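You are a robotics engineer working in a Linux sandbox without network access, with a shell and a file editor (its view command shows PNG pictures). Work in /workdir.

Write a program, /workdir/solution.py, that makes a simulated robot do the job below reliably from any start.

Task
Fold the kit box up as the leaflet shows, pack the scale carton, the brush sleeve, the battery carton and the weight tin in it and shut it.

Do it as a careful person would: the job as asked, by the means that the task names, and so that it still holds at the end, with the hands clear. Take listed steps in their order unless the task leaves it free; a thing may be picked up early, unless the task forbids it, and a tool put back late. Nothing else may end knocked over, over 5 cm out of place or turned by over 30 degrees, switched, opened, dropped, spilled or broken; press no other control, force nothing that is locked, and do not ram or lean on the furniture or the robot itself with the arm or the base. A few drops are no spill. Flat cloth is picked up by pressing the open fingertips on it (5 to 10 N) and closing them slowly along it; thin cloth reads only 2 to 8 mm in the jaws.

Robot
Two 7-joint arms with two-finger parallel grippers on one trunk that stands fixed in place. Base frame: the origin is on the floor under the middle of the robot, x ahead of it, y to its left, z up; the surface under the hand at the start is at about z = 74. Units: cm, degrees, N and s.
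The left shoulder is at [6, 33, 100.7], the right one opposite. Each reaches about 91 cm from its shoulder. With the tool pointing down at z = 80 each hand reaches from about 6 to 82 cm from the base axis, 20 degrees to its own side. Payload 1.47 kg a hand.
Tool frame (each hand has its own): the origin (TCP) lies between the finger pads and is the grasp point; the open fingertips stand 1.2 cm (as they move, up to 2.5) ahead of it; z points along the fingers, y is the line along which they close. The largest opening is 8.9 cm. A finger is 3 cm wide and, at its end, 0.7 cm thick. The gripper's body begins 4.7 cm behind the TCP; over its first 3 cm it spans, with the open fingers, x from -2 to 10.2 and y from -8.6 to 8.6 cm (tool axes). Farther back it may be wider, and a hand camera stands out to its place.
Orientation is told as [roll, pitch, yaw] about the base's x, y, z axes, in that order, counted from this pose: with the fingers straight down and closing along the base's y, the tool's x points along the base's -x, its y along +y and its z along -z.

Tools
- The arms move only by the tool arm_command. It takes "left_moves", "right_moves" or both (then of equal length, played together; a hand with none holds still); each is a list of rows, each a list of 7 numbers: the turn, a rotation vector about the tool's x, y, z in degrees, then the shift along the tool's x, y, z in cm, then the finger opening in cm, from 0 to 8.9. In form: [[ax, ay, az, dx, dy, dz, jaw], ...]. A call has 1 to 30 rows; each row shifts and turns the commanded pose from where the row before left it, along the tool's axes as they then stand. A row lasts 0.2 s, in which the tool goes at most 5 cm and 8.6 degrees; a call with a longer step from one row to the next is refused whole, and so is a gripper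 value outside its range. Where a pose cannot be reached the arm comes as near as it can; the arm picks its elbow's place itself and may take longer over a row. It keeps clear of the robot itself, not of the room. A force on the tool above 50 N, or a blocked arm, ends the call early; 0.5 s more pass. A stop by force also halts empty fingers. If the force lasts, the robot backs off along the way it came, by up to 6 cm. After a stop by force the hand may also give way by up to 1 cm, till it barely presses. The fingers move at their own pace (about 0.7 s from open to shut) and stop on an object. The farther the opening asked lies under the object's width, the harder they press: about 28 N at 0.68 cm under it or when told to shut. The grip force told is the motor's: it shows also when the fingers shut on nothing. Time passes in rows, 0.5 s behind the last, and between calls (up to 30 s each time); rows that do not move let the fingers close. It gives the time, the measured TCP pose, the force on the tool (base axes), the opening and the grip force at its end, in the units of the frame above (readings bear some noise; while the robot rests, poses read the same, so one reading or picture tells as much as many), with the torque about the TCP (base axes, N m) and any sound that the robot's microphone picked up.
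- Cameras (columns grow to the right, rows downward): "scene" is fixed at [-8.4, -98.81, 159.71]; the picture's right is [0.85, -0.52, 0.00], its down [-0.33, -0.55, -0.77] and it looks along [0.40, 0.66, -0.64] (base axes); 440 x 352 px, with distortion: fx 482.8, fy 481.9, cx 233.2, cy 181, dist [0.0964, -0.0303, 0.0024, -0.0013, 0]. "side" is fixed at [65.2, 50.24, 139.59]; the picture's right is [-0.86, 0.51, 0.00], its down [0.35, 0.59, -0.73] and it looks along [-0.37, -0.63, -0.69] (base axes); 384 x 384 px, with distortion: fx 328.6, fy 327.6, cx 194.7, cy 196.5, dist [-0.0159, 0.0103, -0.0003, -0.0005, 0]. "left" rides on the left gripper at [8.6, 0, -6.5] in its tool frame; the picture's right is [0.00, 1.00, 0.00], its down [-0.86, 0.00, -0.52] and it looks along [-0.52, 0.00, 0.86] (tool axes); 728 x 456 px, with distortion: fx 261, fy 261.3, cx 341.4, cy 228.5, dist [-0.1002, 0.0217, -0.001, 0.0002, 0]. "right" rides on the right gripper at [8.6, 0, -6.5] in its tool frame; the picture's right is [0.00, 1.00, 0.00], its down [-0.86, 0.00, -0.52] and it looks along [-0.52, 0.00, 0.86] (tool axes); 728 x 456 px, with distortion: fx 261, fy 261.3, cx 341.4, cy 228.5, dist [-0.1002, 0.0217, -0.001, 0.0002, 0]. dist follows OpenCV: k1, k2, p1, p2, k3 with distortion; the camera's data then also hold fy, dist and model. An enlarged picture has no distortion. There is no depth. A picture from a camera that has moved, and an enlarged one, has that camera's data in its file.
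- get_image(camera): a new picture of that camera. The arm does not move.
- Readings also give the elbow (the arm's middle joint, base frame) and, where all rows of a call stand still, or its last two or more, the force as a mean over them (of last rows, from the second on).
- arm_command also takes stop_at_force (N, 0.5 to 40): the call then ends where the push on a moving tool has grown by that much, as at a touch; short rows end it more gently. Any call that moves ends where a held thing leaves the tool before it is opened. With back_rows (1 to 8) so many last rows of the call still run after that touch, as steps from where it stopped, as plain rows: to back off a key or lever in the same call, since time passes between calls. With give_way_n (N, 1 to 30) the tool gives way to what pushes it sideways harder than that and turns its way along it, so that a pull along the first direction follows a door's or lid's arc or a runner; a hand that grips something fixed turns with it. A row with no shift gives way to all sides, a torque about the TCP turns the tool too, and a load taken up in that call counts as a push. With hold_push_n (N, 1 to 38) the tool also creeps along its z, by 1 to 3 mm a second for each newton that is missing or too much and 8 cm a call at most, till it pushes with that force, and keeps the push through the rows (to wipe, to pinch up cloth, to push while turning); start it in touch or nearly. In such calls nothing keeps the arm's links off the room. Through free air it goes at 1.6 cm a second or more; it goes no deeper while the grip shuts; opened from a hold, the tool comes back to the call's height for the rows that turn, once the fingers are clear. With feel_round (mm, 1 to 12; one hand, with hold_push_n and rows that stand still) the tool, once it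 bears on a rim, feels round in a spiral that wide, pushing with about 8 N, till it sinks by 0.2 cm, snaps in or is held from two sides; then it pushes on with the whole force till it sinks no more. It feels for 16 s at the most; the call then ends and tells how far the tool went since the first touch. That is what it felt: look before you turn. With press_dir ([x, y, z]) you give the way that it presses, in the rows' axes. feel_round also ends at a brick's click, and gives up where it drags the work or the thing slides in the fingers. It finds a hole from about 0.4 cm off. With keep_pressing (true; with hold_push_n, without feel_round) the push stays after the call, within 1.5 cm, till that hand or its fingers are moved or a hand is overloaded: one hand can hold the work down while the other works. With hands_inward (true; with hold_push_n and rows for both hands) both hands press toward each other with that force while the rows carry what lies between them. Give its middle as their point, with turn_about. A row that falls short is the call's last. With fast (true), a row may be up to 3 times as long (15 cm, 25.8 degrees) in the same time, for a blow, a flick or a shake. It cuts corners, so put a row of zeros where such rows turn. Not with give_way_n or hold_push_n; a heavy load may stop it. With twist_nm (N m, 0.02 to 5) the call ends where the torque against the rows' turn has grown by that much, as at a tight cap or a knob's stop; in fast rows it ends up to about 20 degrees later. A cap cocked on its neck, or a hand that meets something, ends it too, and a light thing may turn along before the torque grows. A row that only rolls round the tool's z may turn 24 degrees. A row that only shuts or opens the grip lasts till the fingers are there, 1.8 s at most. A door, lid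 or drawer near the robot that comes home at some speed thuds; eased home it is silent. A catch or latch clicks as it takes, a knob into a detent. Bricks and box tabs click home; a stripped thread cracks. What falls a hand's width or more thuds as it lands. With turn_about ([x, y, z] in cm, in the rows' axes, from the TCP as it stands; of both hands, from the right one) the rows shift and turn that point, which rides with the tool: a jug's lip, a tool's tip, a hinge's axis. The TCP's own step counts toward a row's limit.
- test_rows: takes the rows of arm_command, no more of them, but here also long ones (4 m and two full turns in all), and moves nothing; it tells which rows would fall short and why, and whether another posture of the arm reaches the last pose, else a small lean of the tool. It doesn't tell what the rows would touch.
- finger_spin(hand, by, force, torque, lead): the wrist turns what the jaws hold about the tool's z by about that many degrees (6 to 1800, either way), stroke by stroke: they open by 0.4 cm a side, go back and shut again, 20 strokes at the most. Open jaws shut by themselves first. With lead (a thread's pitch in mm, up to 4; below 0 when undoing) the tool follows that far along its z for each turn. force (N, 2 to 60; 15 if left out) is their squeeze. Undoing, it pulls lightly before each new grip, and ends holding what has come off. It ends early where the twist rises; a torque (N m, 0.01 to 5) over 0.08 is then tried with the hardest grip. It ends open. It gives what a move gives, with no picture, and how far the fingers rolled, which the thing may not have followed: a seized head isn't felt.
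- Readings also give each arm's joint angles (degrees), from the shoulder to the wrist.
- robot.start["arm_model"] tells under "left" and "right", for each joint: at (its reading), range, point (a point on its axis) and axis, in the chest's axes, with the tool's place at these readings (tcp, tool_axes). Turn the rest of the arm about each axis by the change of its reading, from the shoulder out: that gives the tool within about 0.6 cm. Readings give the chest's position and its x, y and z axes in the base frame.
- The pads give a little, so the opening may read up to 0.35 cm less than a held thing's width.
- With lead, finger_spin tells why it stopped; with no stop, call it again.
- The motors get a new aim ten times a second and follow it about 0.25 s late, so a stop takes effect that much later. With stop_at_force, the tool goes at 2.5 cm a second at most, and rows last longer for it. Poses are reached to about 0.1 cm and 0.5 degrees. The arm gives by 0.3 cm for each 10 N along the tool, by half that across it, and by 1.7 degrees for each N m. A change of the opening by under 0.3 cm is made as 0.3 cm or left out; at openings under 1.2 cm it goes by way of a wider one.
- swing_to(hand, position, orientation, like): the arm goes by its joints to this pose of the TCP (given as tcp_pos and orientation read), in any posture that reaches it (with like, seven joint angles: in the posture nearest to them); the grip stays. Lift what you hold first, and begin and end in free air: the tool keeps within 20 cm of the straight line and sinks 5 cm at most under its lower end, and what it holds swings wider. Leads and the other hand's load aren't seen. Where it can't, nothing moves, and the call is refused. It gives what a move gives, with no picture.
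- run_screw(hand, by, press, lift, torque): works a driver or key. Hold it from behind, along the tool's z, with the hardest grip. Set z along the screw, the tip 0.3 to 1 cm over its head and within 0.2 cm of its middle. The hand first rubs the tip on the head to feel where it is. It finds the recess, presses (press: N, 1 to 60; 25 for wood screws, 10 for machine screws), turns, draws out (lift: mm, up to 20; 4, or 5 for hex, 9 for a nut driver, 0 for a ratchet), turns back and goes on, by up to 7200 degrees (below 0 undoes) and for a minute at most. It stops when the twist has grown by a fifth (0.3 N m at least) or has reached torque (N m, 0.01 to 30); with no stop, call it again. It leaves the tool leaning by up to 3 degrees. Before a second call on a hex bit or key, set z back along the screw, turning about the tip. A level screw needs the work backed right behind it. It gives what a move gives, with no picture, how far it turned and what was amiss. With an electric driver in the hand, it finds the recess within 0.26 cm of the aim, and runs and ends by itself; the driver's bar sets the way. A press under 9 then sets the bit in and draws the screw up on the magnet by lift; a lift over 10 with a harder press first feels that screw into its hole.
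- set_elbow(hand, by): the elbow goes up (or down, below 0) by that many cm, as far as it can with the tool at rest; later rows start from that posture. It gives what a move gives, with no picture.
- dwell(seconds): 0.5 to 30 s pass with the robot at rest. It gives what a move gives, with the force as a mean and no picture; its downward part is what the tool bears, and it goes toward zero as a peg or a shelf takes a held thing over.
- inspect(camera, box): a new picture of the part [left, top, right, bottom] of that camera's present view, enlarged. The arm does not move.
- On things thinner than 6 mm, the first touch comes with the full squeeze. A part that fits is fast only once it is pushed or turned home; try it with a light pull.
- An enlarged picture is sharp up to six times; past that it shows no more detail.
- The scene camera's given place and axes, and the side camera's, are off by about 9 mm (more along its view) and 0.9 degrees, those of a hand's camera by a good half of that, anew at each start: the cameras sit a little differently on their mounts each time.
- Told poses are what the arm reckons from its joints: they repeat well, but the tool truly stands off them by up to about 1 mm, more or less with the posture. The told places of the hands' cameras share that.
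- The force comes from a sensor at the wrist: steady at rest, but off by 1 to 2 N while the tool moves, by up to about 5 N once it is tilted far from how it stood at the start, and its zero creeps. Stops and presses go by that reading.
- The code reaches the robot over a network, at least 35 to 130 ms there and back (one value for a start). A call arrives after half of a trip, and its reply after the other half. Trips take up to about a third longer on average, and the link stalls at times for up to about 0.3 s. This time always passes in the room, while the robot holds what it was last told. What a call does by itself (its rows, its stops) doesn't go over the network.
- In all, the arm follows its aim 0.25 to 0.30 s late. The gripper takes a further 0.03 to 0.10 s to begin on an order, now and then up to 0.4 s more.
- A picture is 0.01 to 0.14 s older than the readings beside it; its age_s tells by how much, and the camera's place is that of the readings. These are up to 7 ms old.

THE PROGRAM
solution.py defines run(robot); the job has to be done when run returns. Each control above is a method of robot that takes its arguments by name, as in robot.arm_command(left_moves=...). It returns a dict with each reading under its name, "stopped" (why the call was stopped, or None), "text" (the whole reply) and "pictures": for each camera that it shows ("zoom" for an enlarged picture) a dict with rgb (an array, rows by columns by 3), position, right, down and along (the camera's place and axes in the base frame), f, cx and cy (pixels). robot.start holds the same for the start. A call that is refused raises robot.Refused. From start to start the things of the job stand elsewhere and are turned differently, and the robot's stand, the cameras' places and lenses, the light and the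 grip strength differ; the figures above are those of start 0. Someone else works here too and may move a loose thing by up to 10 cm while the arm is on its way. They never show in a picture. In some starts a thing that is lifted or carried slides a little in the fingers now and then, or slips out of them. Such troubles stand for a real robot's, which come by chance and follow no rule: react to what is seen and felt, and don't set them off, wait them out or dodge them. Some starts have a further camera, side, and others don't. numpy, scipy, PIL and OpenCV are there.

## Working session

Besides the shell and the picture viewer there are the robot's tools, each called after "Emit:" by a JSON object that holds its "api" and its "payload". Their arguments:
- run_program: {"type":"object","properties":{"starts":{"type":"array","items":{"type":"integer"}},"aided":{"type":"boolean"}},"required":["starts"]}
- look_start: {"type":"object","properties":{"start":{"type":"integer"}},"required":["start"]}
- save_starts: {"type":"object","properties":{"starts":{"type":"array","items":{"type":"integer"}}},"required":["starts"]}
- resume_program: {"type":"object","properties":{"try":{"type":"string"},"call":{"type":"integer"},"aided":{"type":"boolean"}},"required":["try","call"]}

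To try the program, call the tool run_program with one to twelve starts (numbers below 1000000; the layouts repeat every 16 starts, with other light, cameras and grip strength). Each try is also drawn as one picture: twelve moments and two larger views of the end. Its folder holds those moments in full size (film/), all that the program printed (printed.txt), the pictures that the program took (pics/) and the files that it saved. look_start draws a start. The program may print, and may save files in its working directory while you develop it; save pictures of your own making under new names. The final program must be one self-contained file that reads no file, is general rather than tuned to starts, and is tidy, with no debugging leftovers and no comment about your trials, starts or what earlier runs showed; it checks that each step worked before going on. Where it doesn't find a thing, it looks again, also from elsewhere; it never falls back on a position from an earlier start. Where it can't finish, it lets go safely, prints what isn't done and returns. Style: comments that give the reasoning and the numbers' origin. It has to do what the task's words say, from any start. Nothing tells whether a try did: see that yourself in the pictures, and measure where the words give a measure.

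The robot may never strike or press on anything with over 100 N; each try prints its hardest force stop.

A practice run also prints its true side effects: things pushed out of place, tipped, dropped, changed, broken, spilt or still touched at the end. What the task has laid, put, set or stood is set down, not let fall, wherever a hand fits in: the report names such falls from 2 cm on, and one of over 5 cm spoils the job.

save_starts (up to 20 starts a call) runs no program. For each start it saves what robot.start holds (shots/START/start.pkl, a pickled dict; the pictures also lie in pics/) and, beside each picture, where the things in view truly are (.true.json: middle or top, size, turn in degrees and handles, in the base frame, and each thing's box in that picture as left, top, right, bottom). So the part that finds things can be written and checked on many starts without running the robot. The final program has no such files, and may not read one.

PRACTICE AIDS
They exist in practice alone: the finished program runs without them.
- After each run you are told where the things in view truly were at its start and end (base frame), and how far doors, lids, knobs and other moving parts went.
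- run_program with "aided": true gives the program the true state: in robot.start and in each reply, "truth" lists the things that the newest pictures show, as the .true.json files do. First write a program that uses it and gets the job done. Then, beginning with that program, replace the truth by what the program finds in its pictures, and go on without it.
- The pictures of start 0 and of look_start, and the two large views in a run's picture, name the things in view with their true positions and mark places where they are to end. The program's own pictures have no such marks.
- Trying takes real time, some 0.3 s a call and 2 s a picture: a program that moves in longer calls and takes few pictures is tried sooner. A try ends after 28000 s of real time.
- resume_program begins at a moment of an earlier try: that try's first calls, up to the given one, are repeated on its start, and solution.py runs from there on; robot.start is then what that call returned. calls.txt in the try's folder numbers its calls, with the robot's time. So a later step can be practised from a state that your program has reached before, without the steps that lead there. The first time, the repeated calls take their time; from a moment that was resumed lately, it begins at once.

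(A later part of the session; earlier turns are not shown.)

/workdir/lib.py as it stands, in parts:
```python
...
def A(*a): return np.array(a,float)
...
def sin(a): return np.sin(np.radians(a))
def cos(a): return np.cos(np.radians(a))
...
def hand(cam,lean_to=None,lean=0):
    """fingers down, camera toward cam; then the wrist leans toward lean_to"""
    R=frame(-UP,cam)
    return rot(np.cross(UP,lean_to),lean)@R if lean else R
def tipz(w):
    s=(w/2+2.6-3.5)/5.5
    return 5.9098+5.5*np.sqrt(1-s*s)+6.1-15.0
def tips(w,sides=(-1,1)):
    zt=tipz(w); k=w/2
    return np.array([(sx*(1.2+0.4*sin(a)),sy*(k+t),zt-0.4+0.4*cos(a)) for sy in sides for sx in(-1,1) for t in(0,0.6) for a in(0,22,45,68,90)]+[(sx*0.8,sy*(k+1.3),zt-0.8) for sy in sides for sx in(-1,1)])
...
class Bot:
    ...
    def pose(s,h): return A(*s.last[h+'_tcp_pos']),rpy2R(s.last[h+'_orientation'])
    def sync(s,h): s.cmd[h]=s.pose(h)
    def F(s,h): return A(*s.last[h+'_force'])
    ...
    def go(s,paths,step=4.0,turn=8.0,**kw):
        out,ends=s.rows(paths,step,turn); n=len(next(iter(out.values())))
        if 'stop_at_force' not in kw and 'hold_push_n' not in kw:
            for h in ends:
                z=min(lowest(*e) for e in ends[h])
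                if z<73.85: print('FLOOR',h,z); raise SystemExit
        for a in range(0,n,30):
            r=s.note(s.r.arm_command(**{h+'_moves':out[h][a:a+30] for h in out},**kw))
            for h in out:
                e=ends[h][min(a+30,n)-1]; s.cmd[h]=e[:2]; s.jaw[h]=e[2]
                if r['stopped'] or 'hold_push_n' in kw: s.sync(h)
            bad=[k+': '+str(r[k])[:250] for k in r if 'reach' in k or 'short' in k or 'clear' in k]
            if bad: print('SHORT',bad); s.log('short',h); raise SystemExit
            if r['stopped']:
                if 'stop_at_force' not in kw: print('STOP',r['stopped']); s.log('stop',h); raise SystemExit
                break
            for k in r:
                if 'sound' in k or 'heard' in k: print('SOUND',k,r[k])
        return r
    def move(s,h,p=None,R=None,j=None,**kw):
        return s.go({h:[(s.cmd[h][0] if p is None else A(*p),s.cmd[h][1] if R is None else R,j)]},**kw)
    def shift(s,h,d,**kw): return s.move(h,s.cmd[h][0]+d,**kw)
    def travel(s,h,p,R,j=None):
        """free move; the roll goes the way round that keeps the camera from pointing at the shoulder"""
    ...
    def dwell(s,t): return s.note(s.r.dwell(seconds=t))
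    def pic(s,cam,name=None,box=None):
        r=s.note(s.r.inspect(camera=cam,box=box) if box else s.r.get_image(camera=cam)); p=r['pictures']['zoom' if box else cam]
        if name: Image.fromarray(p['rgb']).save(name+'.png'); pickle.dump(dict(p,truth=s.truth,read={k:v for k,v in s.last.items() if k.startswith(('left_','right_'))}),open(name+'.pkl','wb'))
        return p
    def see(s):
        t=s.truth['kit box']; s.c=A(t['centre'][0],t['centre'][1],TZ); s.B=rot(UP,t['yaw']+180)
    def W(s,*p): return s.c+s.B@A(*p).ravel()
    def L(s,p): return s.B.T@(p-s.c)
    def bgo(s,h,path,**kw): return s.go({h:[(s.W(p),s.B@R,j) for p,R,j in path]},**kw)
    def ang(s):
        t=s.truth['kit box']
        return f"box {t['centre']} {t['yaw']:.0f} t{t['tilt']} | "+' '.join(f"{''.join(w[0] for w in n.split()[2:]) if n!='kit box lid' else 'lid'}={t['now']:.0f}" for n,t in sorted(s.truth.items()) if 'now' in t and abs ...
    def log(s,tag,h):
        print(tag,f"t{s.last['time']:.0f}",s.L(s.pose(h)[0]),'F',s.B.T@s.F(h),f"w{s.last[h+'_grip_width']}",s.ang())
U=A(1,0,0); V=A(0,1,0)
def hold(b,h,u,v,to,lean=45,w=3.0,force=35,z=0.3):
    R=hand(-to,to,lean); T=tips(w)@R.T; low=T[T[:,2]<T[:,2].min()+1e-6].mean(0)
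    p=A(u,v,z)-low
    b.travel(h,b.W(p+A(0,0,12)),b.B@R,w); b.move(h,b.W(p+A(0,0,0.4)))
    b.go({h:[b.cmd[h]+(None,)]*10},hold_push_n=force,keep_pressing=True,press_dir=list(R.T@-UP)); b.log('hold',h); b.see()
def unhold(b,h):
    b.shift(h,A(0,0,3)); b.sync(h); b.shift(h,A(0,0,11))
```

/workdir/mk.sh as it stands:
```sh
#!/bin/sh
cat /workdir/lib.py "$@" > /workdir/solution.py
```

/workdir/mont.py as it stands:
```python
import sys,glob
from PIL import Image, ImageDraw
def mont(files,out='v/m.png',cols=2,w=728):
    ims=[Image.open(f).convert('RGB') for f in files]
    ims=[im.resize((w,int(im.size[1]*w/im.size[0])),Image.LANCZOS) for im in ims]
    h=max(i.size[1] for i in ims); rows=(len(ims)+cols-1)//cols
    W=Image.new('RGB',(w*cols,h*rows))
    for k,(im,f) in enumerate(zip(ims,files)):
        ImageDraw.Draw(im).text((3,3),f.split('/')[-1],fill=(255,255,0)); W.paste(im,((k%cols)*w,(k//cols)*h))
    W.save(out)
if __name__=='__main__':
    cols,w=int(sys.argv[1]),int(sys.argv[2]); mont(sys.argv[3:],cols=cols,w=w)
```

Emit:
{"api": "run_program", "payload": {"starts": [7], "aided": true}}

```text
start 7: the program ran to its end; ended at 39 s after 21 calls; force stops 0; side effects: kit is still touched; picture: runs/023_start7/film.png
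truly, at the start (base frame, cm): kit box middle [46.5, -15.5, 74.1], turned -179.0 degrees; scale carton middle [54.6, 13.2, 75.9], turned -90.0 degrees; kit box inside top [46.5, -15.7, 74.3], turned -179.0 degrees; brush sleeve middle [46.6, 13.2, 75.7], turned -90.0 degrees; battery carton middle [40.6, 14.1, 75.7], turned -90.0 degrees; weight tin middle [34.1, 12.1, 75.8], turned -90.0 degrees; kit box right side middle [34.2, -15.7, 74.1], turned to 0.0 degrees (shut 90.0, open 0.0); kit box back wall middle [46.7, -25.9, 74.1], turned to -0.0 degrees (shut 90.0, open 0.0); kit box front wall middle [46.4, -5.2, 74.1], turned to -0.0 degrees (shut 90.0, open 0.0); kit box right back ear middle [34.4, -26.0, 74.1], turned to 0.0 degrees (shut 90.0, open 0.0); kit box right front ear middle [34.1, -5.5, 74.1], turned to -0.0 degrees (shut 90.0, open 0.0); kit box wall top middle [46.3, -2.2, 74.1], turned to -0.0 degrees (shut 90.0, open 0.0); kit box left side middle [58.9, -15.4, 74.1], turned to 0.0 degrees (shut 90.0, open 0.0); kit box inner wall middle [46.3, 0.7, 74.1], turned to -0.0 degrees (shut 90.0, open 0.0); kit box left back ear middle [59.0, -25.6, 74.1], turned to 0.0 degrees (shut 90.0, open 0.0); kit box lid middle [46.8, -35.7, 74.1], turned to 0.0 degrees (shut 90.0, open 0.0)
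truly, at the end (base frame, cm): kit box middle [46.9, -15.7, 74.1], turned -179.0 degrees; scale carton middle [54.6, 13.2, 75.9], turned -90.0 degrees; kit box inside top [46.9, -15.9, 74.3], turned -179.0 degrees; brush sleeve middle [46.6, 13.2, 75.7], turned -90.0 degrees; battery carton middle [40.6, 14.1, 75.7], turned -90.0 degrees; weight tin middle [34.1, 12.1, 75.8], turned -90.0 degrees; kit box front wall middle [46.7, -5.4, 74.2], turned to 0.0 degrees (shut 90.0, open 0.0); kit box right side middle [34.6, -16.0, 74.1], turned to 0.0 degrees (shut 90.0, open 0.0); kit box wall top middle [46.7, -2.4, 74.2], turned to -0.0 degrees (shut 90.0, open 0.0); kit box right back ear middle [34.8, -26.2, 74.2], turned to 0.0 degrees (shut 90.0, open 0.0); kit box left side middle [59.3, -15.5, 74.2], turned to 0.0 degrees (shut 90.0, open 0.0); kit box left front ear middle [59.0, -5.2, 74.2], turned to 0.0 degrees (shut 90.0, open 0.0); kit box inner wall middle [46.6, 0.5, 74.2], turned to -0.0 degrees (shut 90.0, open 0.0); kit box back wall middle [47.1, -26.1, 74.1], turned to 0.0 degrees (shut 90.0, open 0.0); kit box right front ear middle [34.4, -5.7, 74.2], turned to 0.0 degrees (shut 90.0, open 0.0); kit box left back ear middle [59.4, -25.7, 74.2], turned to 0.0 degrees (shut 90.0, open 0.0)
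truly, parts that move: kit box right side turns from 90 (shut) to 0 (open) degrees: 0 at the start, 0 to 2.9 on the way, 0 at the end; kit box back wall turns from 90 (shut) to 0 (open) degrees: -0 at the start, -0 to -0 on the way, 0 at the end; kit box front wall turns from 90 (shut) to 0 (open) degrees: -0 at the start, -0 to -0 on the way, 0 at the end; kit box right back ear turns from 90 (shut) to 0 (open) degrees: 0 at the start, 0 to 0 on the way, 0 at the end; kit box right front ear turns from 90 (shut) to 0 (open) degrees: -0 at the start, -0 to -0 on the way, 0 at the end; kit box wall top turns from 90 (shut) to 0 (open) degrees: -0 at the start, -0 to -0 on the way, -0 at the end; kit box left side turns from 90 (shut) to 0 (open) degrees: 0 at the start, 0 to 0 on the way, 0 at the end; kit box inner wall turns from 90 (shut) to 0 (open) degrees: -0 at the start, -0 to -0 on the way, -0 at the end
hold t18 [2.2  4.56 2.93] F [-8.4  11.55 35.3 ] w3.28 box [46.6, -15.6, 74.1] -179 t0 | 
table t24 [-13.81  -3.02   2.64] F [-0.4   0.21  0.2 ] w5.01 box [46.6, -15.6, 74.1] -179 t0 | 
edge t28 [-12.64  -3.04   2.61] F [-1.21 -0.38  0.5 ] w5.01 box [46.7, -15.7, 74.1] -179 t0 | 
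pre t29 [-12.4   -3.06   2.55] F [-10.71  -0.71   8.  ] w5.24 box [46.7, -15.7, 74.1] -179 t0 | 
5 t31 [-12.3   -3.14   2.86] F [-5.73 -1.5  -0.2 ] w5.08 box [46.9, -15.7, 74.1] -179 t0 | rs=3
15 t33 [-11.92  -3.     3.94] F [-0.4   0.21  0.3 ] w5.01 box [46.9, -15.7, 74.1] -179 t0 | 
30 t35 [-11.55  -2.97   5.28] F [-0.1  0.2  0.2] w5.01 box [46.9, -15.7, 74.1] -179 t0 | 
60 t37 [-9.85 -3.    6.65] F [-0.2  0.2  0.1] w5.01 box [46.9, -15.7, 74.1] -179 t0 | 
90 t39 [-7.33 -3.03  6.64] F [-0.4   0.01  0.4 ] w5.01 box [46.9, -15.7, 74.1] -179 t0 |
```

```bash
cd /workdir && cut -c1-130 runs/023_start7/calls.txt | head -14; cat > exp/e9.py <<'E'
def run(robot):
    b=Bot(robot); h='right'
    def relax():
        for i in range(2):
            f=b.F('left')*A(1,1,0); b.sync('left'); R=b.cmd['left'][1]
            b.go({'left':[(b.cmd['left'][0]+f/22,R,None)]*4},hold_push_n=35,keep_pressing=True,press_dir=list(R.T@-UP)); b.log('relax','left')
    b.jaw['left']=3.0; relax()
    H=A(-9.65,-3,0.15); e=-U; L=5.35
    for face,w,lean in(('pad',5.0,5),('back',0.0,0),('pad',5.0,12),('back',0.0,5)):
        b.see()
        R=hand(-V,e,lean); sy=np.sign(R[:,1]@e); pad=R@A(0,sy*w/2 if face=='pad' else -sy*(w/2+0.6),tipz(w)); low=(tips(w)@R.T)[:,2].min()
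        p=H+e*(L+0.7)-pad; p[2]=-low
        b.move(h,b.W(p+UP*8),b.B@R,w); b.sync(h); b.move(h,b.W(p+UP*0.4),b.B@R); b.shift(h,-UP*1.0,step=0.1,stop_at_force=3); b.log(face+' table',h)
        b.shift(h,UP*0.05+b.B@-e*0.4)
        kw=dict(hold_push_n=12,press_dir=list(R.T@-e))
        b.go({h:[b.cmd[h]+(None,)]*5},**kw); b.log('pre',h)
        for k in range(3):
            p=b.cmd[h][0]; b.go({h:[(p+A(0,0,0.1*i),b.cmd[h][1],None) for i in range(1,4)]},keep_pressing=True,**kw); b.log(k,h)
            if b.F(h)[0]>-2: break
        b.shift(h,b.B@e*2); b.sync(h)
E
./mk.sh exp/e9.py
```

```text
1 6.7 s arm_command
2 8.4 s arm_command
3 9.2 s arm_command
4 13.5 s arm_command
5 14.4 s arm_command
6 15.7 s arm_command
7 18.4 s arm_command
8 18.5 s get_image
9 21.1 s arm_command
10 22.2 s arm_command
11 24.3 s arm_command
12 25.1 s arm_command
13 27.9 s arm_command
14 29.1 s arm_command
```

Emit:
{"api": "resume_program", "payload": {"try": "023_start7", "call": 8, "aided": true}}

```text
start 7: the program ran to its end; ended at 60 s after 30 calls; force stops 0; side effects: kit is still touched; picture: runs/024_start7/film.png
truly, at the start (base frame, cm): kit box middle [46.5, -15.5, 74.1], turned -179.0 degrees; scale carton middle [54.6, 13.2, 75.9], turned -90.0 degrees; kit box inside top [46.5, -15.7, 74.3], turned -179.0 degrees; brush sleeve middle [46.6, 13.2, 75.7], turned -90.0 degrees; battery carton middle [40.6, 14.1, 75.7], turned -90.0 degrees; weight tin middle [34.1, 12.1, 75.8], turned -90.0 degrees; kit box right side middle [34.2, -15.7, 74.1], turned to 0.0 degrees (shut 90.0, open 0.0); kit box back wall middle [46.7, -25.9, 74.1], turned to -0.0 degrees (shut 90.0, open 0.0); kit box front wall middle [46.4, -5.2, 74.1], turned to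 -0.0 degrees (shut 90.0, open 0.0); kit box right back ear middle [34.4, -26.0, 74.1], turned to 0.0 degrees (shut 90.0, open 0.0); kit box right front ear middle [34.1, -5.5, 74.1], turned to -0.0 degrees (shut 90.0, open 0.0); kit box wall top middle [46.3, -2.2, 74.1], turned to -0.0 degrees (shut 90.0, open 0.0); kit box left side middle [58.9, -15.4, 74.1], turned to 0.0 degrees (shut 90.0, open 0.0); kit box inner wall middle [46.3, 0.7, 74.1], turned to -0.0 degrees (shut 90.0, open 0.0); kit box left back ear middle [59.0, -25.6, 74.1], turned to 0.0 degrees (shut 90.0, open 0.0); kit box lid middle [46.8, -35.7, 74.1], turned to 0.0 degrees (shut 90.0, open 0.0)
truly, at the end (base frame, cm): kit box middle [46.6, -15.6, 74.1], turned -179.0 degrees; scale carton middle [54.6, 13.2, 75.9], turned -90.0 degrees; kit box inside top [46.6, -15.8, 74.3], turned -179.0 degrees; brush sleeve middle [46.6, 13.2, 75.7], turned -90.0 degrees; battery carton middle [40.6, 14.1, 75.7], turned -90.0 degrees; weight tin middle [34.1, 12.1, 75.8], turned -90.0 degrees; kit box right side middle [34.3, -15.8, 74.1], turned to -0.0 degrees (shut 90.0, open 0.0); kit box front wall middle [46.5, -5.3, 74.2], turned to 0.0 degrees (shut 90.0, open 0.0); kit box right back ear middle [34.5, -26.0, 74.2], turned to 0.3 degrees (shut 90.0, open 0.0); kit box wall top middle [46.5, -2.3, 74.2], turned to -0.0 degrees (shut 90.0, open 0.0); kit box left side middle [59.0, -15.5, 74.2], turned to 0.0 degrees (shut 90.0, open 0.0); kit box inner wall middle [46.4, 0.6, 74.2], turned to -0.0 degrees (shut 90.0, open 0.0); kit box left front ear middle [58.8, -5.2, 74.2], turned to 0.0 degrees (shut 90.0, open 0.0); kit box right front ear middle [34.2, -5.5, 74.2], turned to 0.1 degrees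 (shut 90.0, open 0.0); kit box back wall middle [46.8, -25.9, 74.1], turned to 0.0 degrees (shut 90.0, open 0.0); kit box right lid wing middle [35.7, -36.2, 74.2], turned to 0.0 degrees (shut 90.0, open 0.0)
truly, parts that move: kit box right side turns from 90 (shut) to 0 (open) degrees: 0 at the start, 0 to 0 on the way, -0 at the end; kit box back wall turns from 90 (shut) to 0 (open) degrees: -0 at the start, -0 to -0 on the way, 0 at the end; kit box front wall turns from 90 (shut) to 0 (open) degrees: -0 at the start, -0 to -0 on the way, 0 at the end; kit box right back ear turns from 90 (shut) to 0 (open) degrees: 0 at the start, 0 to 0.3 on the way, 0.3 at the end; kit box right front ear turns from 90 (shut) to 0 (open) degrees: -0 at the start, -0 to 0.1 on the way, 0.1 at the end; kit box wall top turns from 90 (shut) to 0 (open) degrees: -0 at the start, -0 to -0 on the way, -0 at the end; kit box left side turns from 90 (shut) to 0 (open) degrees: 0 at the start, 0 to 0 on the way, 0 at the end; kit box inner wall turns from 90 (shut) to 0 (open) degrees: -0 at the start, -0 to -0 on the way, -0 at the end
relax t20 [2.   4.72 2.97] F [-2.14  3.34 33.7 ] w3.12 box [46.6, -15.6, 74.1] -179 t0 | 
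relax t21 [1.99 4.73 2.97] F [-1.55  2.83 34.8 ] w3.16 box [46.6, -15.6, 74.1] -179 t0 | 
pad table t26 [-13.31  -2.94   2.58] F [-0.4   0.01  0.4 ] w5.01 box [46.6, -15.6, 74.1] -179 t0 | 
pre t29 [-11.46  -2.88   2.78] F [-3.89  0.57  6.3 ] w5.08 box [46.6, -15.6, 74.1] -179 t0 | 
0 t30 [-10.72  -2.91   2.85] F [-0.3   0.21  0.3 ] w5.01 box [46.6, -15.6, 74.1] -179 t0 | 
back table t36 [-16.19  -3.09   2.46] F [ 0.1 -0.2  0.4] w0.0 box [46.6, -15.6, 74.1] -179 t0 | 
pre t38 [-14.44  -3.03   2.73] F [-5.69  0.7   9.9 ] w0.0 box [46.6, -15.6, 74.1] -179 t0 | 
0 t40 [-13.76  -3.12   2.74] F [-0.39  0.31  0.1 ] w0.0 box [46.6, -15.6, 74.1] -179 t0 | 
pad table t45 [-13.77  -3.04   2.86] F [-0.3  -0.19  0.2 ] w5.01 box [46.6, -15.6, 74.1] -179 t0 | 
pre t49 [-12.34  -3.     2.91] F [-9.92 -1.33 18.8 ] w5.24 box [46.6, -15.6, 74.1] -179 t0 | 
0 t50 [-12.02  -3.09   3.14] F [-1.01 -0.38  1.5 ] w5.01 box [46.6, -15.6, 74.1] -179 t0 | 
back table t55 [-16.57  -3.11   2.47] F [-0.3   0.21  0.5 ] w0.0 box [46.6, -15.6, 74.1] -179 t0 | 
pre t58 [-14.65  -3.04   2.72] F [-3.6   0.26  6.8 ] w0.0 box [46.6, -15.6, 74.1] -179 t0 | 
0 t59 [-13.98  -3.09   2.77] F [-0.29  0.41  0.3 ] w0.0 box [46.6, -15.6, 74.1] -179 t0 |
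```

```bash
cd /workdir && for r in 012 013 014 015 016; do echo == $r; cut -c1-150 runs/${r}_start7/printed.txt | head -12; done; grep -n "robot.arm\|b.move\|b.go" runs/016_start7/solution.py | tail -12
```

```text
== 012
[-15.72  -2.83   2.44] [-0.1  0.   0.4] [-5.3  6.  19.5]
[-15.45  -2.87   2.45] [-4.   0.3  1.1] [-3.9  4.7 18.5]
3 [-15.43  -2.85   2.65] [-3.5  0.1 -0.5] [-3.8  3.9 19.5] box [46.8, -15.8, 74.1] -179.0 tilt 0 | rs=2
6 [-15.22  -2.8    3.1 ] [-0.2 -0.2 -0.1] [-3.6  3.8 19.4] box [46.8, -15.8, 74.1] -179.0 tilt 0 | rs=1
10 [-15.12  -2.77   3.44] [-0.3  0.   0.4] [-3.7  3.8 19.4] box [46.8, -15.8, 74.1] -179.0 tilt 0 | rs=1
15 [-15.09  -2.78   3.82] [-0.4  0.3  0.3] [-3.6  3.7 19.2] box [46.8, -15.8, 74.1] -179.0 tilt 0 | rs=1
20 [-14.91  -2.8    4.33] [-0.2  0.2  0.3] [-3.7  3.7 19.5] box [46.8, -15.8, 74.1] -179.0 tilt 0 | rs=1
30 [-14.59  -2.8    5.2 ] [-0.5  0.   0.3] [-3.6  3.6 19.2] box [46.8, -15.8, 74.1] -179.0 tilt 0 | rs=1
40 [-14.03  -2.82   5.96] [-0.3  0.1  0.5] [-3.5  3.7 19.4] box [46.9, -15.8, 74.1] -179.0 tilt 0 | rs=1
50 [-13.35  -2.79   6.52] [ 0.  -0.3  0.3] [-3.6  3.7 19.2] box [46.9, -15.8, 74.1] -179.0 tilt 0 | rs=1
60 [-12.55  -2.76   7.12] [-0.4  0.   0.4] [-3.5  3.5 19.2] box [46.9, -15.8, 74.1] -179.0 tilt 0 | rs=1
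box [46.9, -15.8, 74.1] -179.0 tilt 0 | rs=1
== 013
back0 z 0.01 pre [-5.6 -0.4  2.9] top [-0.2  0.2  0.2] box [46.9, -15.8, 74.1] -179.0 tilt 0 | 
    released box [46.9, -15.8, 74.1] -179.0 tilt 0 | 
back-15 z 0.14 pre [-4.7  0.1  7.6] top [-0.2 -0.1  0.4] box [46.9, -15.8, 74.1] -179.0 tilt 0 | 
    released box [46.9, -15.8, 74.1] -179.0 tilt 0 | 
back+15 z -0.03 pre [-3.5 -0.1  5. ] top [ 0.   0.  -0.1] box [46.9, -15.8, 74.1] -179.0 tilt 0 | 
    released box [46.9, -15.8, 74.1] -179.0 tilt 0 | 
pad-8 z -0.01 pre [-3.2  1.1  4.8] top [-0.3  0.2  0.5] box [46.9, -15.8, 74.1] -179.0 tilt 0 | 
    released box [46.9, -15.8, 74.1] -179.0 tilt 0 | 
pad-15 z -0.01 pre [-4.2 -1.1  8.5] top [-0.7  0.   0.8] box [47.0, -15.8, 74.1] -179.0 tilt 0 | 
    released box [47.0, -15.8, 74.1] -179.0 tilt 0 | 
== 014
 -16.2 2.5 [-16.18  -2.76   2.47] [-0.1, -0.1, -89.2] [0.1 0.2 0.2] 0.0 [46.7, -15.7, 74.1]
 -16.2 2.44 [-16.2   -2.76   2.47] [-0.1, -0.1, -89.2] [0.1 0.  0.1] 0.0 [46.7, -15.7, 74.1]
 -16.2 2.38 [-16.15  -2.77   2.45] [-0.1, -0.1, -89.2] [-0.3 -1.4  2.7] 0.0 [46.7, -15.7, 74.1]
 -16.2 2.32 [-16.15  -2.77   2.45] [-0.1, 0.0, -89.2] [-1.3 -2.3  6.1] 0.0 [46.7, -15.7, 74.1]
 -16.2 2.52 [-16.19  -2.76   2.46] [-0.1, -0.1, -89.2] [-0.1 -0.3  0.3] 0.0 [46.7, -15.7, 74.1]
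 -15.6 2.52 [-15.61  -2.82   2.44] [-0.2, -0.1, -89.1] [0.  0.3 0.3] 0.0 [46.7, -15.7, 74.1]
 -15.4 2.52 [-15.53  -2.81   2.44] [-0.3, -0.1, -89.1] [-2.9  0.2  1.2] 0.0 [46.8, -15.7, 74.1]
 -15.2 2.52 [-15.43  -2.82   2.43] [-0.5, -0.2, -89.1] [-5.  -0.6  2.6] -0.0 [46.8, -15.8, 74.1]
 -15.0 2.52 [-15.32  -2.88   2.43] [-0.6, -0.2, -89.0] [-5.9 -0.4  2.7] -0.0 [46.9, -15.8, 74.1]
 -14.8 2.52 [-15.25  -2.89   2.44] [-0.8, -0.2, -89.0] [-8.3 -1.3  4.1] -0.0 [46.9, -15.8, 74.1]
 -14.8 2.6 [-15.15  -2.94   2.44] [-0.7, -0.3, -89.1] [-6.9 -1.   0.9] 0.0 [47.0, -15.8, 74.1]
 -14.8 2.68 [-15.13  -2.94   2.51] [-0.7, -0.3, -89.1] [-5.9 -1.2 -0.1] 0.8 [47.1, -15.8, 74.1]
== 015
10 [-15.43  -2.81   3.28] [-5.2 -0.6 -1.6] box [47.1, -15.8, 74.1] -179.0 tilt 0 | rs=9
20 [-14.88  -2.67   4.45] [ 0.2 -0.1  0.5] box [47.1, -15.8, 74.1] -179.0 tilt 0 | 
30 [-14.52  -2.64   5.32] [0.  0.  0.2] box [47.1, -15.8, 74.1] -179.0 tilt 0 | 
45 [-13.62  -2.7    6.41] [-0.4 -0.1  0.2] box [47.1, -15.8, 74.1] -179.0 tilt 0 | 
rel [-16.66  -2.71   6.36] [ 0.2 -0.2  0.1] box [47.1, -15.8, 74.1] -179.0 tilt 0 | 
5s [-16.64  -2.71   6.37] [0.  0.3 0.2] box [47.1, -15.8, 74.1] -179.0 tilt 0 | 
-13 [-12.75  -2.64   7.01] [-0.6  0.1  0.2] box [47.1, -15.8, 74.1] -179.0 tilt 0 | 
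-12 [-11.77  -2.66   7.03] [-0.4  0.2  0.3] box [47.1, -15.8, 74.1] -179.0 tilt 0 | 
-11 [-10.72  -2.6    7.07] [-0.4 -0.1  0.4] box [47.1, -15.8, 74.1] -179.0 tilt 0 | 
-10.4 [-10.08  -2.65   7.08] [-0.4  0.4  0.4] box [47.1, -15.8, 74.1] -179.0 tilt 0 | 
rel [-15.67  -2.68   7.06] [-0.4  0.5 -0.3] box [47.1, -15.8, 74.1] -179.0 tilt 0 | 
5s [-15.67  -2.64   7.04] [-0.6  0.5  0.1] box [47.1, -15.8, 74.1] -179.0 tilt 0 | 
== 016
press t=12.4 left p=[49.0, -13.47, 76.63] o=[11.7, -1.8, 171.1] F=[-11.3, 9.7, 35.3] w=0.0 
near [-15.81  -1.01   2.5 ] [-0.1  0.4  0.5] [-10.3   9.   34.8] box [47.0, -15.9, 74.1] -179.0 tilt 0 | 
pre [-15.22  -1.11   2.42] [-10.6  -1.6   5.3] [-5.9  7.3 34. ] box [47.3, -16.0, 74.1] -179.0 tilt 0 | 
0 [-15.06  -1.18   2.67] [-9.4 -1.5 -0.3] [-3.4  5.3 32.8] box [47.4, -16.1, 74.1] -179.0 tilt 0 | rs=2
1 [-14.93  -1.22   2.91] [-11.4  -1.4  -0.2] [-2.7  5.  33.5] box [47.5, -16.1, 74.1] -179.0 tilt 0 | rs=5
2 [-14.86  -1.23   3.39] [-11.   -1.8  -0.4] [-2.4  4.6 33.3] box [47.5, -16.1, 74.1] -179.0 tilt 0 | rs=10
3 [-14.79  -1.26   3.68] [-11.1  -2.3  -1. ] [-2.1  4.4 33.2] box [47.5, -16.1, 74.1] -179.0 tilt 0 | rs=14
4 [-14.61  -1.26   4.17] [-10.5  -2.7  -0.1] [-2.   4.5 33.2] box [47.5, -16.1, 74.1] -179.0 tilt 0 | rs=19
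5 [-14.46  -1.25   4.53] [-11.   -2.4   1. ] [-1.7  4.3 33.1] box [47.6, -16.1, 74.1] -179.0 tilt 0 | rs=23
6 [-14.21  -1.22   5.05] [-9.3 -1.8  1.1] [-1.6  4.3 33. ] box [47.6, -16.1, 74.1] -179.0 tilt 0 | rs=29
7 [-13.93  -1.24   5.46] [-9.2 -2.5  1.8] [-1.4  4.1 33. ] box [47.6, -16.1, 74.1] -179.0 tilt 0 | rs=35
8 [-13.61  -1.21   5.88] [-8.6 -3.1  2.5] [-1.5  4.1 32.9] box [47.6, -16.1, 74.1] -179.0 tilt 0 | rs=40
75:    b.move('right',W(-17,-8,22),RR,0.0)
76:    b.move('left',tipL-RL[:,2]*2.5+A(0,0,15),RL,0.0)
77:    b.move('left',tipL-RL[:,2]*2.5+A(0,0,0.5))
78:    b.go({'left':[b.cmd['left']+(0.0,)]*10},hold_push_n=35,keep_pressing=True,press_dir=list(RL.T@A(0,0,-1))); b.show('left','press')
80:    b.move('right',W(-16.3,-1,2.5+8),RR); b.move('right',W(-16.3,-1,2.5+0.5))
81:    b.move('right',W(-16.3,-1,2.5-0.5),step=0.1,stop_at_force=3)
82:    b.move(h,b.cmd[h][0]+B@A(0.55,0,0.06))
87:    b.go({h:[b.cmd[h]+(None,)]*5},**kw); log('pre')
89:        p=b.cmd[h][0]; b.go({h:[(p+A(0,0,0.1*i),RR,None) for i in range(1,5)]},keep_pressing=True,**kw); log(k)
```

```bash
cd /workdir && ls runs/024_start7/film && python3 mont.py 2 728 runs/023_start7/h0.png runs/023_start7/r1.png
```

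```text
00_0s.png
01_7s.png
02_14s.png
03_20s.png
04_26s.png
05_32s.png
06_32s.png
07_39s.png
08_45s.png
09_51s.png
10_58s.png
11_60s.png
```

View /workdir/v/m.png

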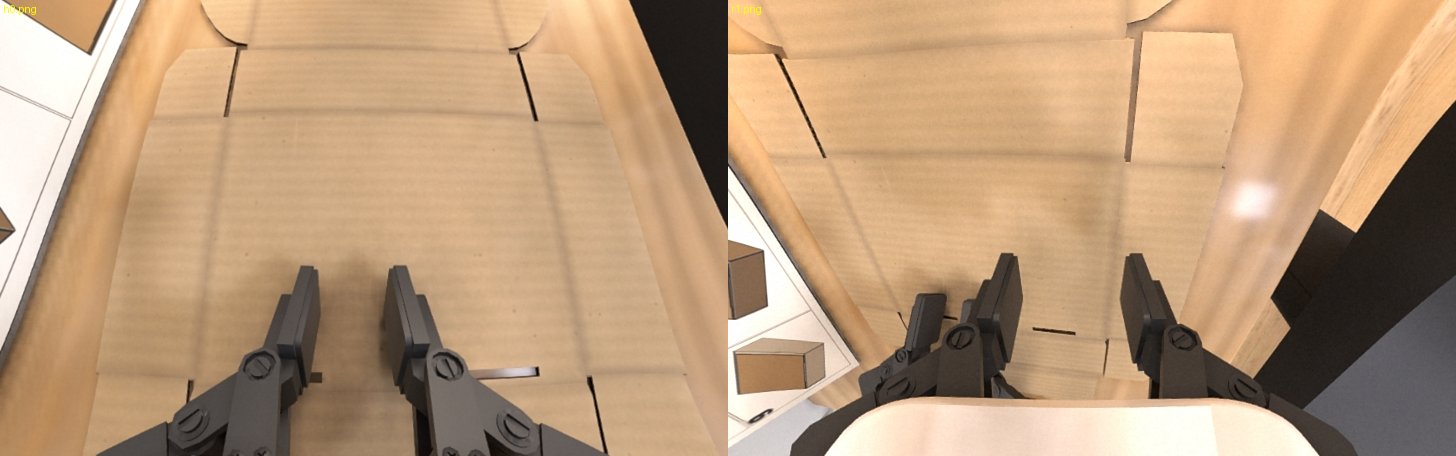

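```bash
cd /workdir && cat > exp/e9.py <<'E'
def run(robot):
    b=Bot(robot); h='right'; b.jaw['left']=3.0
    H=A(-9.65,-3,0.15); e=-U; L=5.35
    for face,w,lean,dn,f in(('back',0,0,0.05,10),('back',0,0,0.2,10),('back',0,0,0.2,15),('back',0,0,0.4,10),('back',0,-4,0.2,10),('back',0,4,0.2,10),('back',0,8,0.2,10),('pad',5,5,0.2,10),('pad',5,10,0.2,10),('pad',5,15,0.2,10),('back',5,-5,0.2,10),('back',0,0,0.2,7)):
        b.see()
        R=hand(-V,e,lean); sy=np.sign(R[:,1]@e); pad=R@A(0,sy*w/2 if face=='pad' else -sy*(w/2+0.6),tipz(w)); low=(tips(w)@R.T)[:,2].min()
        p=H+e*(L+0.5)-pad; p[2]=-low
        b.move(h,b.W(p+UP*2),b.B@R,w); b.sync(h); b.move(h,b.W(p+UP*0.3),b.B@R); b.shift(h,-UP*1.0,step=0.1,stop_at_force=3); z0=b.pose(h)[0][2]
        b.shift(h,b.B@-e*1.5-UP*0.03,step=0.1,stop_at_force=3); q=b.L(b.pose(h)[0])+pad
        b.shift(h,-UP*dn)
        kw=dict(hold_push_n=f,press_dir=list(R.T@-e))
        b.go({h:[b.cmd[h]+(None,)]*3},**kw); f1=b.F(h); q1=b.L(b.pose(h)[0])+pad
        p=b.cmd[h][0]; b.go({h:[(p+A(0,0,0.1*i),b.cmd[h][1],None) for i in range(1,8+int(dn*10))]},**kw)
        print(face,w,lean,dn,f,f'z0 {z0-74+low:.2f} touch {q[0]:.2f} {q[2]:.2f} pre {q1[0]:.2f} {q1[2]:.2f}',f1[[0,2]],'end',b.F(h)[[0,2]],f"{(b.L(b.pose(h)[0])+pad)[2]:.2f}",b.ang())
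        b.shift(h,b.B@e*2+UP*0.5); b.sync(h)
E
./mk.sh exp/e9.py; cut -c1-60 runs/024_start7/calls.txt | sed -n 8,12p
```

```text
8 18.5 s get_image
9 19.9 s arm_command
10 21.4 s arm_command
11 23.1 s arm_command
12 24.2 s arm_command
```

Emit:
{"api": "resume_program", "payload": {"try": "024_start7", "call": 10, "aided": true}}

```text
start 7: the program ran to its end; ended at 37 s after 12 calls; force stops 0; side effects: kit is still touched; picture: runs/025_start7/film.png
truly, at the start (base frame, cm): kit box middle [46.5, -15.5, 74.1], turned -179.0 degrees; scale carton middle [54.6, 13.2, 75.9], turned -90.0 degrees; kit box inside top [46.5, -15.7, 74.3], turned -179.0 degrees; brush sleeve middle [46.6, 13.2, 75.7], turned -90.0 degrees; battery carton middle [40.6, 14.1, 75.7], turned -90.0 degrees; weight tin middle [34.1, 12.1, 75.8], turned -90.0 degrees; kit box right side middle [34.2, -15.7, 74.1], turned to 0.0 degrees (shut 90.0, open 0.0); kit box back wall middle [46.7, -25.9, 74.1], turned to -0.0 degrees (shut 90.0, open 0.0); kit box front wall middle [46.4, -5.2, 74.1], turned to -0.0 degrees (shut 90.0, open 0.0); kit box right back ear middle [34.4, -26.0, 74.1], turned to 0.0 degrees (shut 90.0, open 0.0); kit box right front ear middle [34.1, -5.5, 74.1], turned to -0.0 degrees (shut 90.0, open 0.0); kit box wall top middle [46.3, -2.2, 74.1], turned to -0.0 degrees (shut 90.0, open 0.0); kit box left side middle [58.9, -15.4, 74.1], turned to 0.0 degrees (shut 90.0, open 0.0); kit box inner wall middle [46.3, 0.7, 74.1], turned to -0.0 degrees (shut 90.0, open 0.0); kit box left back ear middle [59.0, -25.6, 74.1], turned to 0.0 degrees (shut 90.0, open 0.0); kit box lid middle [46.8, -35.7, 74.1], turned to 0.0 degrees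 (shut 90.0, open 0.0)
truly, at the end (base frame, cm): kit box middle [46.7, -15.7, 74.1], turned -179.0 degrees; scale carton middle [54.6, 13.2, 75.9], turned -90.0 degrees; kit box inside top [46.7, -15.8, 74.3], turned -179.0 degrees; brush sleeve middle [46.6, 13.2, 75.7], turned -90.0 degrees; battery carton middle [40.6, 14.1, 75.7], turned -90.0 degrees; weight tin middle [34.1, 12.1, 75.8], turned -90.0 degrees; kit box right side middle [34.4, -15.9, 74.2], turned to 0.8 degrees (shut 90.0, open 0.0); kit box front wall middle [46.5, -5.3, 74.2], turned to 0.0 degrees (shut 90.0, open 0.0); kit box right back ear middle [34.7, -26.2, 74.2], turned to 0.0 degrees (shut 90.0, open 0.0); kit box wall top middle [46.4, -2.3, 74.2], turned to -0.0 degrees (shut 90.0, open 0.0); kit box left side middle [59.1, -15.4, 74.2], turned to 0.0 degrees (shut 90.0, open 0.0); kit box left front ear middle [58.8, -5.1, 74.2], turned to 0.0 degrees (shut 90.0, open 0.0); kit box inner wall middle [46.4, 0.6, 74.2], turned to -0.0 degrees (shut 90.0, open 0.0); kit box right front ear middle [34.2, -5.7, 74.2], turned to 0.0 degrees (shut 90.0, open 0.0); kit box back wall middle [47.0, -26.0, 74.1], turned to 0.0 degrees (shut 90.0, open 0.0); kit box right lid wing middle [36.0, -36.4, 74.2], turned to 0.0 degrees (shut 90.0, open 0.0)
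truly, parts that move: kit box right side turns from 90 (shut) to 0 (open) degrees: 0 at the start, 0 to 4.1 on the way, 0.8 at the end; kit box back wall turns from 90 (shut) to 0 (open) degrees: -0 at the start, -0 to -0 on the way, 0 at the end; kit box front wall turns from 90 (shut) to 0 (open) degrees: -0 at the start, -0 to -0 on the way, 0 at the end; kit box right back ear turns from 90 (shut) to 0 (open) degrees: 0 at the start, 0 to 0 on the way, 0 at the end; kit box right front ear turns from 90 (shut) to 0 (open) degrees: -0 at the start, -0 to -0 on the way, 0 at the end; kit box wall top turns from 90 (shut) to 0 (open) degrees: -0 at the start, -0 to -0 on the way, -0 at the end; kit box left side turns from 90 (shut) to 0 (open) degrees: 0 at the start, 0 to 0 on the way, 0 at the end; kit box inner wall turns from 90 (shut) to 0 (open) degrees: -0 at the start, -0 to -0 on the way, -0 at the end
back 0 0 0.05 10 z0 0.00 touch -15.39 0.03 pre -14.93 -0.02 [-7.5  5.1] end [-8.7 -0.4] 0.39 box [46.7, -15.7, 74.1] -179 t0 | rs=4
FLOOR right 73.81808624438135
```

```bash
cd /workdir && sed -i 's/if z<73.85:/if z<73.3:/' lib.py && python3 - <<'E'
s=open('exp/e9.py').read()
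s=s.replace("b.shift(h,b.B@-e*1.5-UP*0.03,step=0.1,stop_at_force=3); q=","b.shift(h,b.B@-e*0.45,step=0.15); q=")
s=s.replace("range(1,8+int(dn*10))","range(1,11+int(dn*10))")
open('exp/e9.py','w').write(s)
E
./mk.sh exp/e9.py
```

```text
(no output)
```

Emit:
{"api": "resume_program", "payload": {"try": "024_start7", "call": 10, "aided": true}}

```text
start 7: the program ran to its end; ended at 128 s after 76 calls; force stops 1, the hardest at 52 N; side effects: kit is still touched; picture: runs/026_start7/film.png
truly, at the start (base frame, cm): kit box middle [46.5, -15.5, 74.1], turned -179.0 degrees; scale carton middle [54.6, 13.2, 75.9], turned -90.0 degrees; kit box inside top [46.5, -15.7, 74.3], turned -179.0 degrees; brush sleeve middle [46.6, 13.2, 75.7], turned -90.0 degrees; battery carton middle [40.6, 14.1, 75.7], turned -90.0 degrees; weight tin middle [34.1, 12.1, 75.8], turned -90.0 degrees; kit box right side middle [34.2, -15.7, 74.1], turned to 0.0 degrees (shut 90.0, open 0.0); kit box back wall middle [46.7, -25.9, 74.1], turned to -0.0 degrees (shut 90.0, open 0.0); kit box front wall middle [46.4, -5.2, 74.1], turned to -0.0 degrees (shut 90.0, open 0.0); kit box right back ear middle [34.4, -26.0, 74.1], turned to 0.0 degrees (shut 90.0, open 0.0); kit box right front ear middle [34.1, -5.5, 74.1], turned to -0.0 degrees (shut 90.0, open 0.0); kit box wall top middle [46.3, -2.2, 74.1], turned to -0.0 degrees (shut 90.0, open 0.0); kit box left side middle [58.9, -15.4, 74.1], turned to 0.0 degrees (shut 90.0, open 0.0); kit box inner wall middle [46.3, 0.7, 74.1], turned to -0.0 degrees (shut 90.0, open 0.0); kit box left back ear middle [59.0, -25.6, 74.1], turned to 0.0 degrees (shut 90.0, open 0.0); kit box lid middle [46.8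, -35.7, 74.1], turned to 0.0 degrees (shut 90.0, open 0.0)
truly, at the end (base frame, cm): kit box middle [47.1, -15.7, 74.1], turned -177.0 degrees; scale carton middle [54.6, 13.2, 75.9], turned -90.0 degrees; kit box inside top [47.2, -15.9, 74.3], turned -177.0 degrees; brush sleeve middle [46.6, 13.2, 75.7], turned -90.0 degrees; battery carton middle [40.6, 14.1, 75.7], turned -90.0 degrees; kit box right side middle [34.8, -16.4, 74.2], turned to 0.0 degrees (shut 90.0, open 0.0); kit box front wall middle [46.6, -5.4, 74.2], turned to 0.0 degrees (shut 90.0, open 0.0); kit box right back ear middle [35.4, -26.6, 74.2], turned to 0.1 degrees (shut 90.0, open 0.0); kit box left side middle [59.4, -15.1, 74.2], turned to 0.0 degrees (shut 90.0, open 0.0); kit box left front ear middle [58.9, -4.9, 74.2], turned to 0.0 degrees (shut 90.0, open 0.0); kit box inner wall middle [46.3, 0.5, 74.2], turned to -0.0 degrees (shut 90.0, open 0.0); kit box right front ear middle [34.3, -6.1, 74.2], turned to 0.1 degrees (shut 90.0, open 0.0); kit box back wall middle [47.7, -26.0, 74.2], turned to 0.0 degrees (shut 90.0, open 0.0); kit box right lid wing middle [37.0, -36.7, 74.2], turned to 0.0 degrees (shut 90.0, open 0.0); kit box left back ear middle [60.0, -25.3, 74.2], turned to 0.0 degrees (shut 90.0, open 0.0); kit box lid middle [48.2, -35.8, 74.2], turned to -0.0 degrees (shut 90.0, open 0.0)
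truly, parts that move: kit box right side turns from 90 (shut) to 0 (open) degrees: 0 at the start, 0 to 9.1 on the way, 0 at the end; kit box back wall turns from 90 (shut) to 0 (open) degrees: -0 at the start, -0 to -0 on the way, 0 at the end; kit box front wall turns from 90 (shut) to 0 (open) degrees: -0 at the start, -0 to -0 on the way, 0 at the end; kit box right back ear turns from 90 (shut) to 0 (open) degrees: 0 at the start, 0 to 0.1 on the way, 0.1 at the end; kit box right front ear turns from 90 (shut) to 0 (open) degrees: -0 at the start, -0 to 0.1 on the way, 0.1 at the end; kit box wall top turns from 90 (shut) to 0 (open) degrees: -0 at the start, -0 to -0 on the way, -0 at the end; kit box left side turns from 90 (shut) to 0 (open) degrees: 0 at the start, 0 to 0 on the way, 0 at the end; kit box inner wall turns from 90 (shut) to 0 (open) degrees: -0 at the start, -0 to -0 on the way, -0 at the end
back 0 0 0.05 10 z0 0.00 touch -15.02 0.05 pre -14.89 -0.02 [-10.    7.7] end [-8.2 -0.5] 0.64 box [46.7, -15.6, 74.1] -179 t0 | rs=7
back 0 0 0.2 10 z0 -0.01 touch -15.06 0.00 pre -14.91 -0.03 [-10.1  10.1] end [-8.7 -0.8] 0.67 box [46.8, -15.7, 74.1] -179 t0 | rs=8
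back 0 0 0.2 15 z0 -0.01 touch -15.03 -0.01 pre -14.89 -0.01 [-14.7  14.1] end [-12.9  -0.2] 0.54 box [47.0, -15.7, 74.1] -178 t0 | rs=6
back 0 0 0.4 10 z0 0.00 touch -15.08 -0.02 pre -14.99 -0.03 [-8.7 14.8] end [-8.5 -0.9] 0.64 box [47.1, -15.7, 74.1] -177 t0 | rs=8
back 0 -4 0.2 10 z0 -0.01 touch -15.07 -0.00 pre -15.00 -0.01 [-10.4   9.8] end [-8.6 -1.1] 0.69 box [47.1, -15.7, 74.1] -177 t0 | rs=8
back 0 4 0.2 10 z0 -0.02 touch -15.03 0.06 pre -14.67 0.17 [-7.5 11.9] end [-0.4  0.2] 1.05 box [47.1, -15.7, 74.1] -177 t0 | 
back 0 8 0.2 10 z0 -0.04 touch -15.03 0.17 pre -14.69 0.19 [-7.4 13.3] end [-0.5  0.4] 1.14 box [47.1, -15.7, 74.1] -177 t0 | 
pad 5 5 0.2 10 z0 0.02 touch -15.03 0.09 pre -14.80 -0.03 [-9.1 10.8] end [-8.7 -0.6] 0.82 box [47.1, -15.7, 74.1] -177 t0 | rs=9
pad 5 10 0.2 10 z0 -0.01 touch -15.06 0.09 pre -15.07 -0.08 [-9.6 20.6] end [-8.8 -0.7] 0.83 box [47.1, -15.7, 74.1] -177 t0 | rs=8
STOP stopped in row 3 (right hand): the force on the tool passed its limit at 52 N (the readings are from after the stop); the commanded pose is now the measured one
stop t128 [-13.24  -2.89   2.57] F [-1.04 -0.75  4.3 ] w5.68 box [47.1, -15.7, 74.1] -177 t0 |
```

```bash
cd /workdir
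python3 - <<'E'
s=open('lib.py').read()
s=s[:s.index('def hold(')]
s+='''def hold(b,h,u,v,to,lean=45,w=3.0,force=35,z=0.3):
    R=hand(-to,to,lean); T=tips(w)@R.T; low=T[T[:,2]<T[:,2].min()+1e-6].mean(0)
    p=A(u,v,z)-low
    b.travel(h,b.W(p+A(0,0,12)),b.B@R,w); b.move(h,b.W(p+A(0,0,0.4)))
    kw=dict(hold_push_n=force,keep_pressing=True,press_dir=list(R.T@-UP))
    b.go({h:[b.cmd[h]+(None,)]*10},**kw)
    b.go({h:[(b.cmd[h][0]+b.F(h)*A(1,1,0)/20,b.cmd[h][1],None)]*4},**kw); b.log('hold',h); b.see()
def unhold(b,h):
    b.shift(h,A(0,0,3)); b.sync(h); b.shift(h,A(0,0,11))
def lift(b,h,E,e,cam,rise,force=10):
    """E: point of the free edge (box frame), e: outward"""
    R=hand(cam,e,-2); sy=np.sign(R[:,1]@e); pad=R@A(0,-sy*0.6,tipz(0))
    p=E*A(1,1,0)+e*0.7-pad
    b.travel(h,b.W(p+UP*8),b.B@R,0.0); b.move(h,b.W(p+UP*0.4)); b.shift(h,-UP*1.0,step=0.1,stop_at_force=3); z0=b.pose(h)[0][2]
    b.shift(h,UP*0.12); b.shift(h,b.B@-e*1.5,step=0.1,stop_at_force=3); q=b.L(b.pose(h)[0])+pad
    b.shift(h,UP*(z0-0.15-b.pose(h)[0][2]))
    kw=dict(hold_push_n=force,press_dir=list(R.T@-e))
    b.go({h:[b.cmd[h]+(None,)]*3},**kw); f1=b.F(h)
    p=b.cmd[h][0]; zs=list(np.arange(0.1,1.05,0.1))+list(np.arange(1.15,rise,0.15))
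    b.go({h:[(p+UP*z,b.cmd[h][1],None) for z in zs]},**kw); b.log(f'lift touch {(q-E)@e:.2f} {q[2]:.2f} {f1}',h)
    ok=b.F(h)@b.B@e>3
    b.shift(h,b.B@e*3.5,step=1.5); b.sync(h); b.log('free',h); b.see()
    return ok
def push_pose(H,e,L,a,R,r):
    """closed finger against the outer face of a flap standing at a degrees"""
    t=e*cos(a)+UP*sin(a); n=e*sin(a)-UP*cos(a)
    if a<=90:
        E=H+t*L+n*0.15; p=E+e*1.3; p[2]=max(0.2,E[2]-np.interp(a,[20,90],[1.6,L-r+0.8])); return p+UP*tipz(0)
    T=tips(0)@R.T; d=T@n; k=T[d<d.min()+1e-6].mean(0)
    return H+t*r+n*0.15-k
def push_over(b,h,H,e,L,cam,top,r,wait):
    R=hand(cam); at=lambda a:(push_pose(H,e,L,a,R,r),R,None)
    p=at(15)[0]+e*0.8; b.bgo(h,[(p,R,None)],step=2)
    b.bgo(h,[at(a) for a in range(15,91,5)]); b.log(90,h)
    b.bgo(h,[at(a) for a in list(range(95,int(top),5))+[top]]); b.log(top,h)
    b.dwell(wait)
    b.bgo(h,[at(a) for a in range(int(top),59,-8)]); b.shift(h,UP*6); b.log('rest',h); b.see()
def side(b,sg,wait=20):
    h='right'; H=A(sg*9.65,-3,0.15); e=U*sg
    for k in range(3):
        if lift(b,h,H+e*5.35,e,-V,4.0): break
    else: raise SystemExit
    push_over(b,h,H,e,5.35,-V,137,4.2,wait)
def ear(b,h,sg,ev,top,wait,z=2.2,w=7.5,r=4.2):
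    R=hand(V*ev); sy=np.sign(R[:,1]@(U*-sg)); H=A(sg*9.65,ev*7.33,0); n0=U*-sg; t0=V*ev
    def at(a,du=0):
        t=t0*cos(a)+n0*sin(a); n=n0*cos(a)-t0*sin(a)
        T=tips(w,(sy,))@R.T; T[:,2]=0; d=T@n; k=T[d>d.max()-0.3].mean(0); k=k+n*(d.max()-k@n)
        return (H+t*r-n*0.15-k-n0*du+UP*(z+tipz(w)),R,w)
    p=at(0,2.6)[0]; b.travel(h,b.W(p+UP*6),b.B@R,w); b.move(h,b.W(p)); 
    b.bgo(h,[at(0,1.3)]+[at(a) for a in range(0,91,10)],step=1); b.log('e90',h)
    b.bgo(h,[at(a) for a in range(100,141,10)],step=1); b.log('e140',h)
    g=0.3+r*sin(180-top)
    def pinch(j): return (H-t0*(r+1.6)+n0*(np.interp(j,[g,w],[-0.15,-0.15+3.4-w+0.3])+j/2)+UP*(z+tipz(j)),R,j)
    js=np.linspace(w,g,12)
    b.bgo(h,[pinch(j) for j in js]+[pinch(g)]*2,step=1); b.log('pinch',h); b.dwell(wait)
    b.bgo(h,[pinch(j) for j in js[::-2]]+[at(a) for a in range(140,59,-20)],step=1.5); b.shift(h,UP*6); b.log('rest',h); b.see()
'''
open('lib.py','w').write(s)
E
cat > exp/e8.py <<'E'
def run(robot):
    b=Bot(robot); h='right'
    b.travel(h,b.W(-13,-12,28),b.B@hand(-V),0.0)
    hold(b,'left',0,4,V,w=2.0)
    side(b,-1); b.pic('left','s1')
    b.shift(h,UP*6); b.move(h,b.W(-8,-10,20)); b.move(h,b.W(14,-10,20))
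    side(b,1); b.pic('left','s2'); b.pic('right','s2r')
    b.move(h,b.W(10,-12,16))
    ear(b,h,1,-1,160,1)
    ear(b,h,-1,-1,160,20); b.pic('left','s3'); b.pic('right','s3r')
E
./mk.sh exp/e8.py
```

```text
(no output)
```

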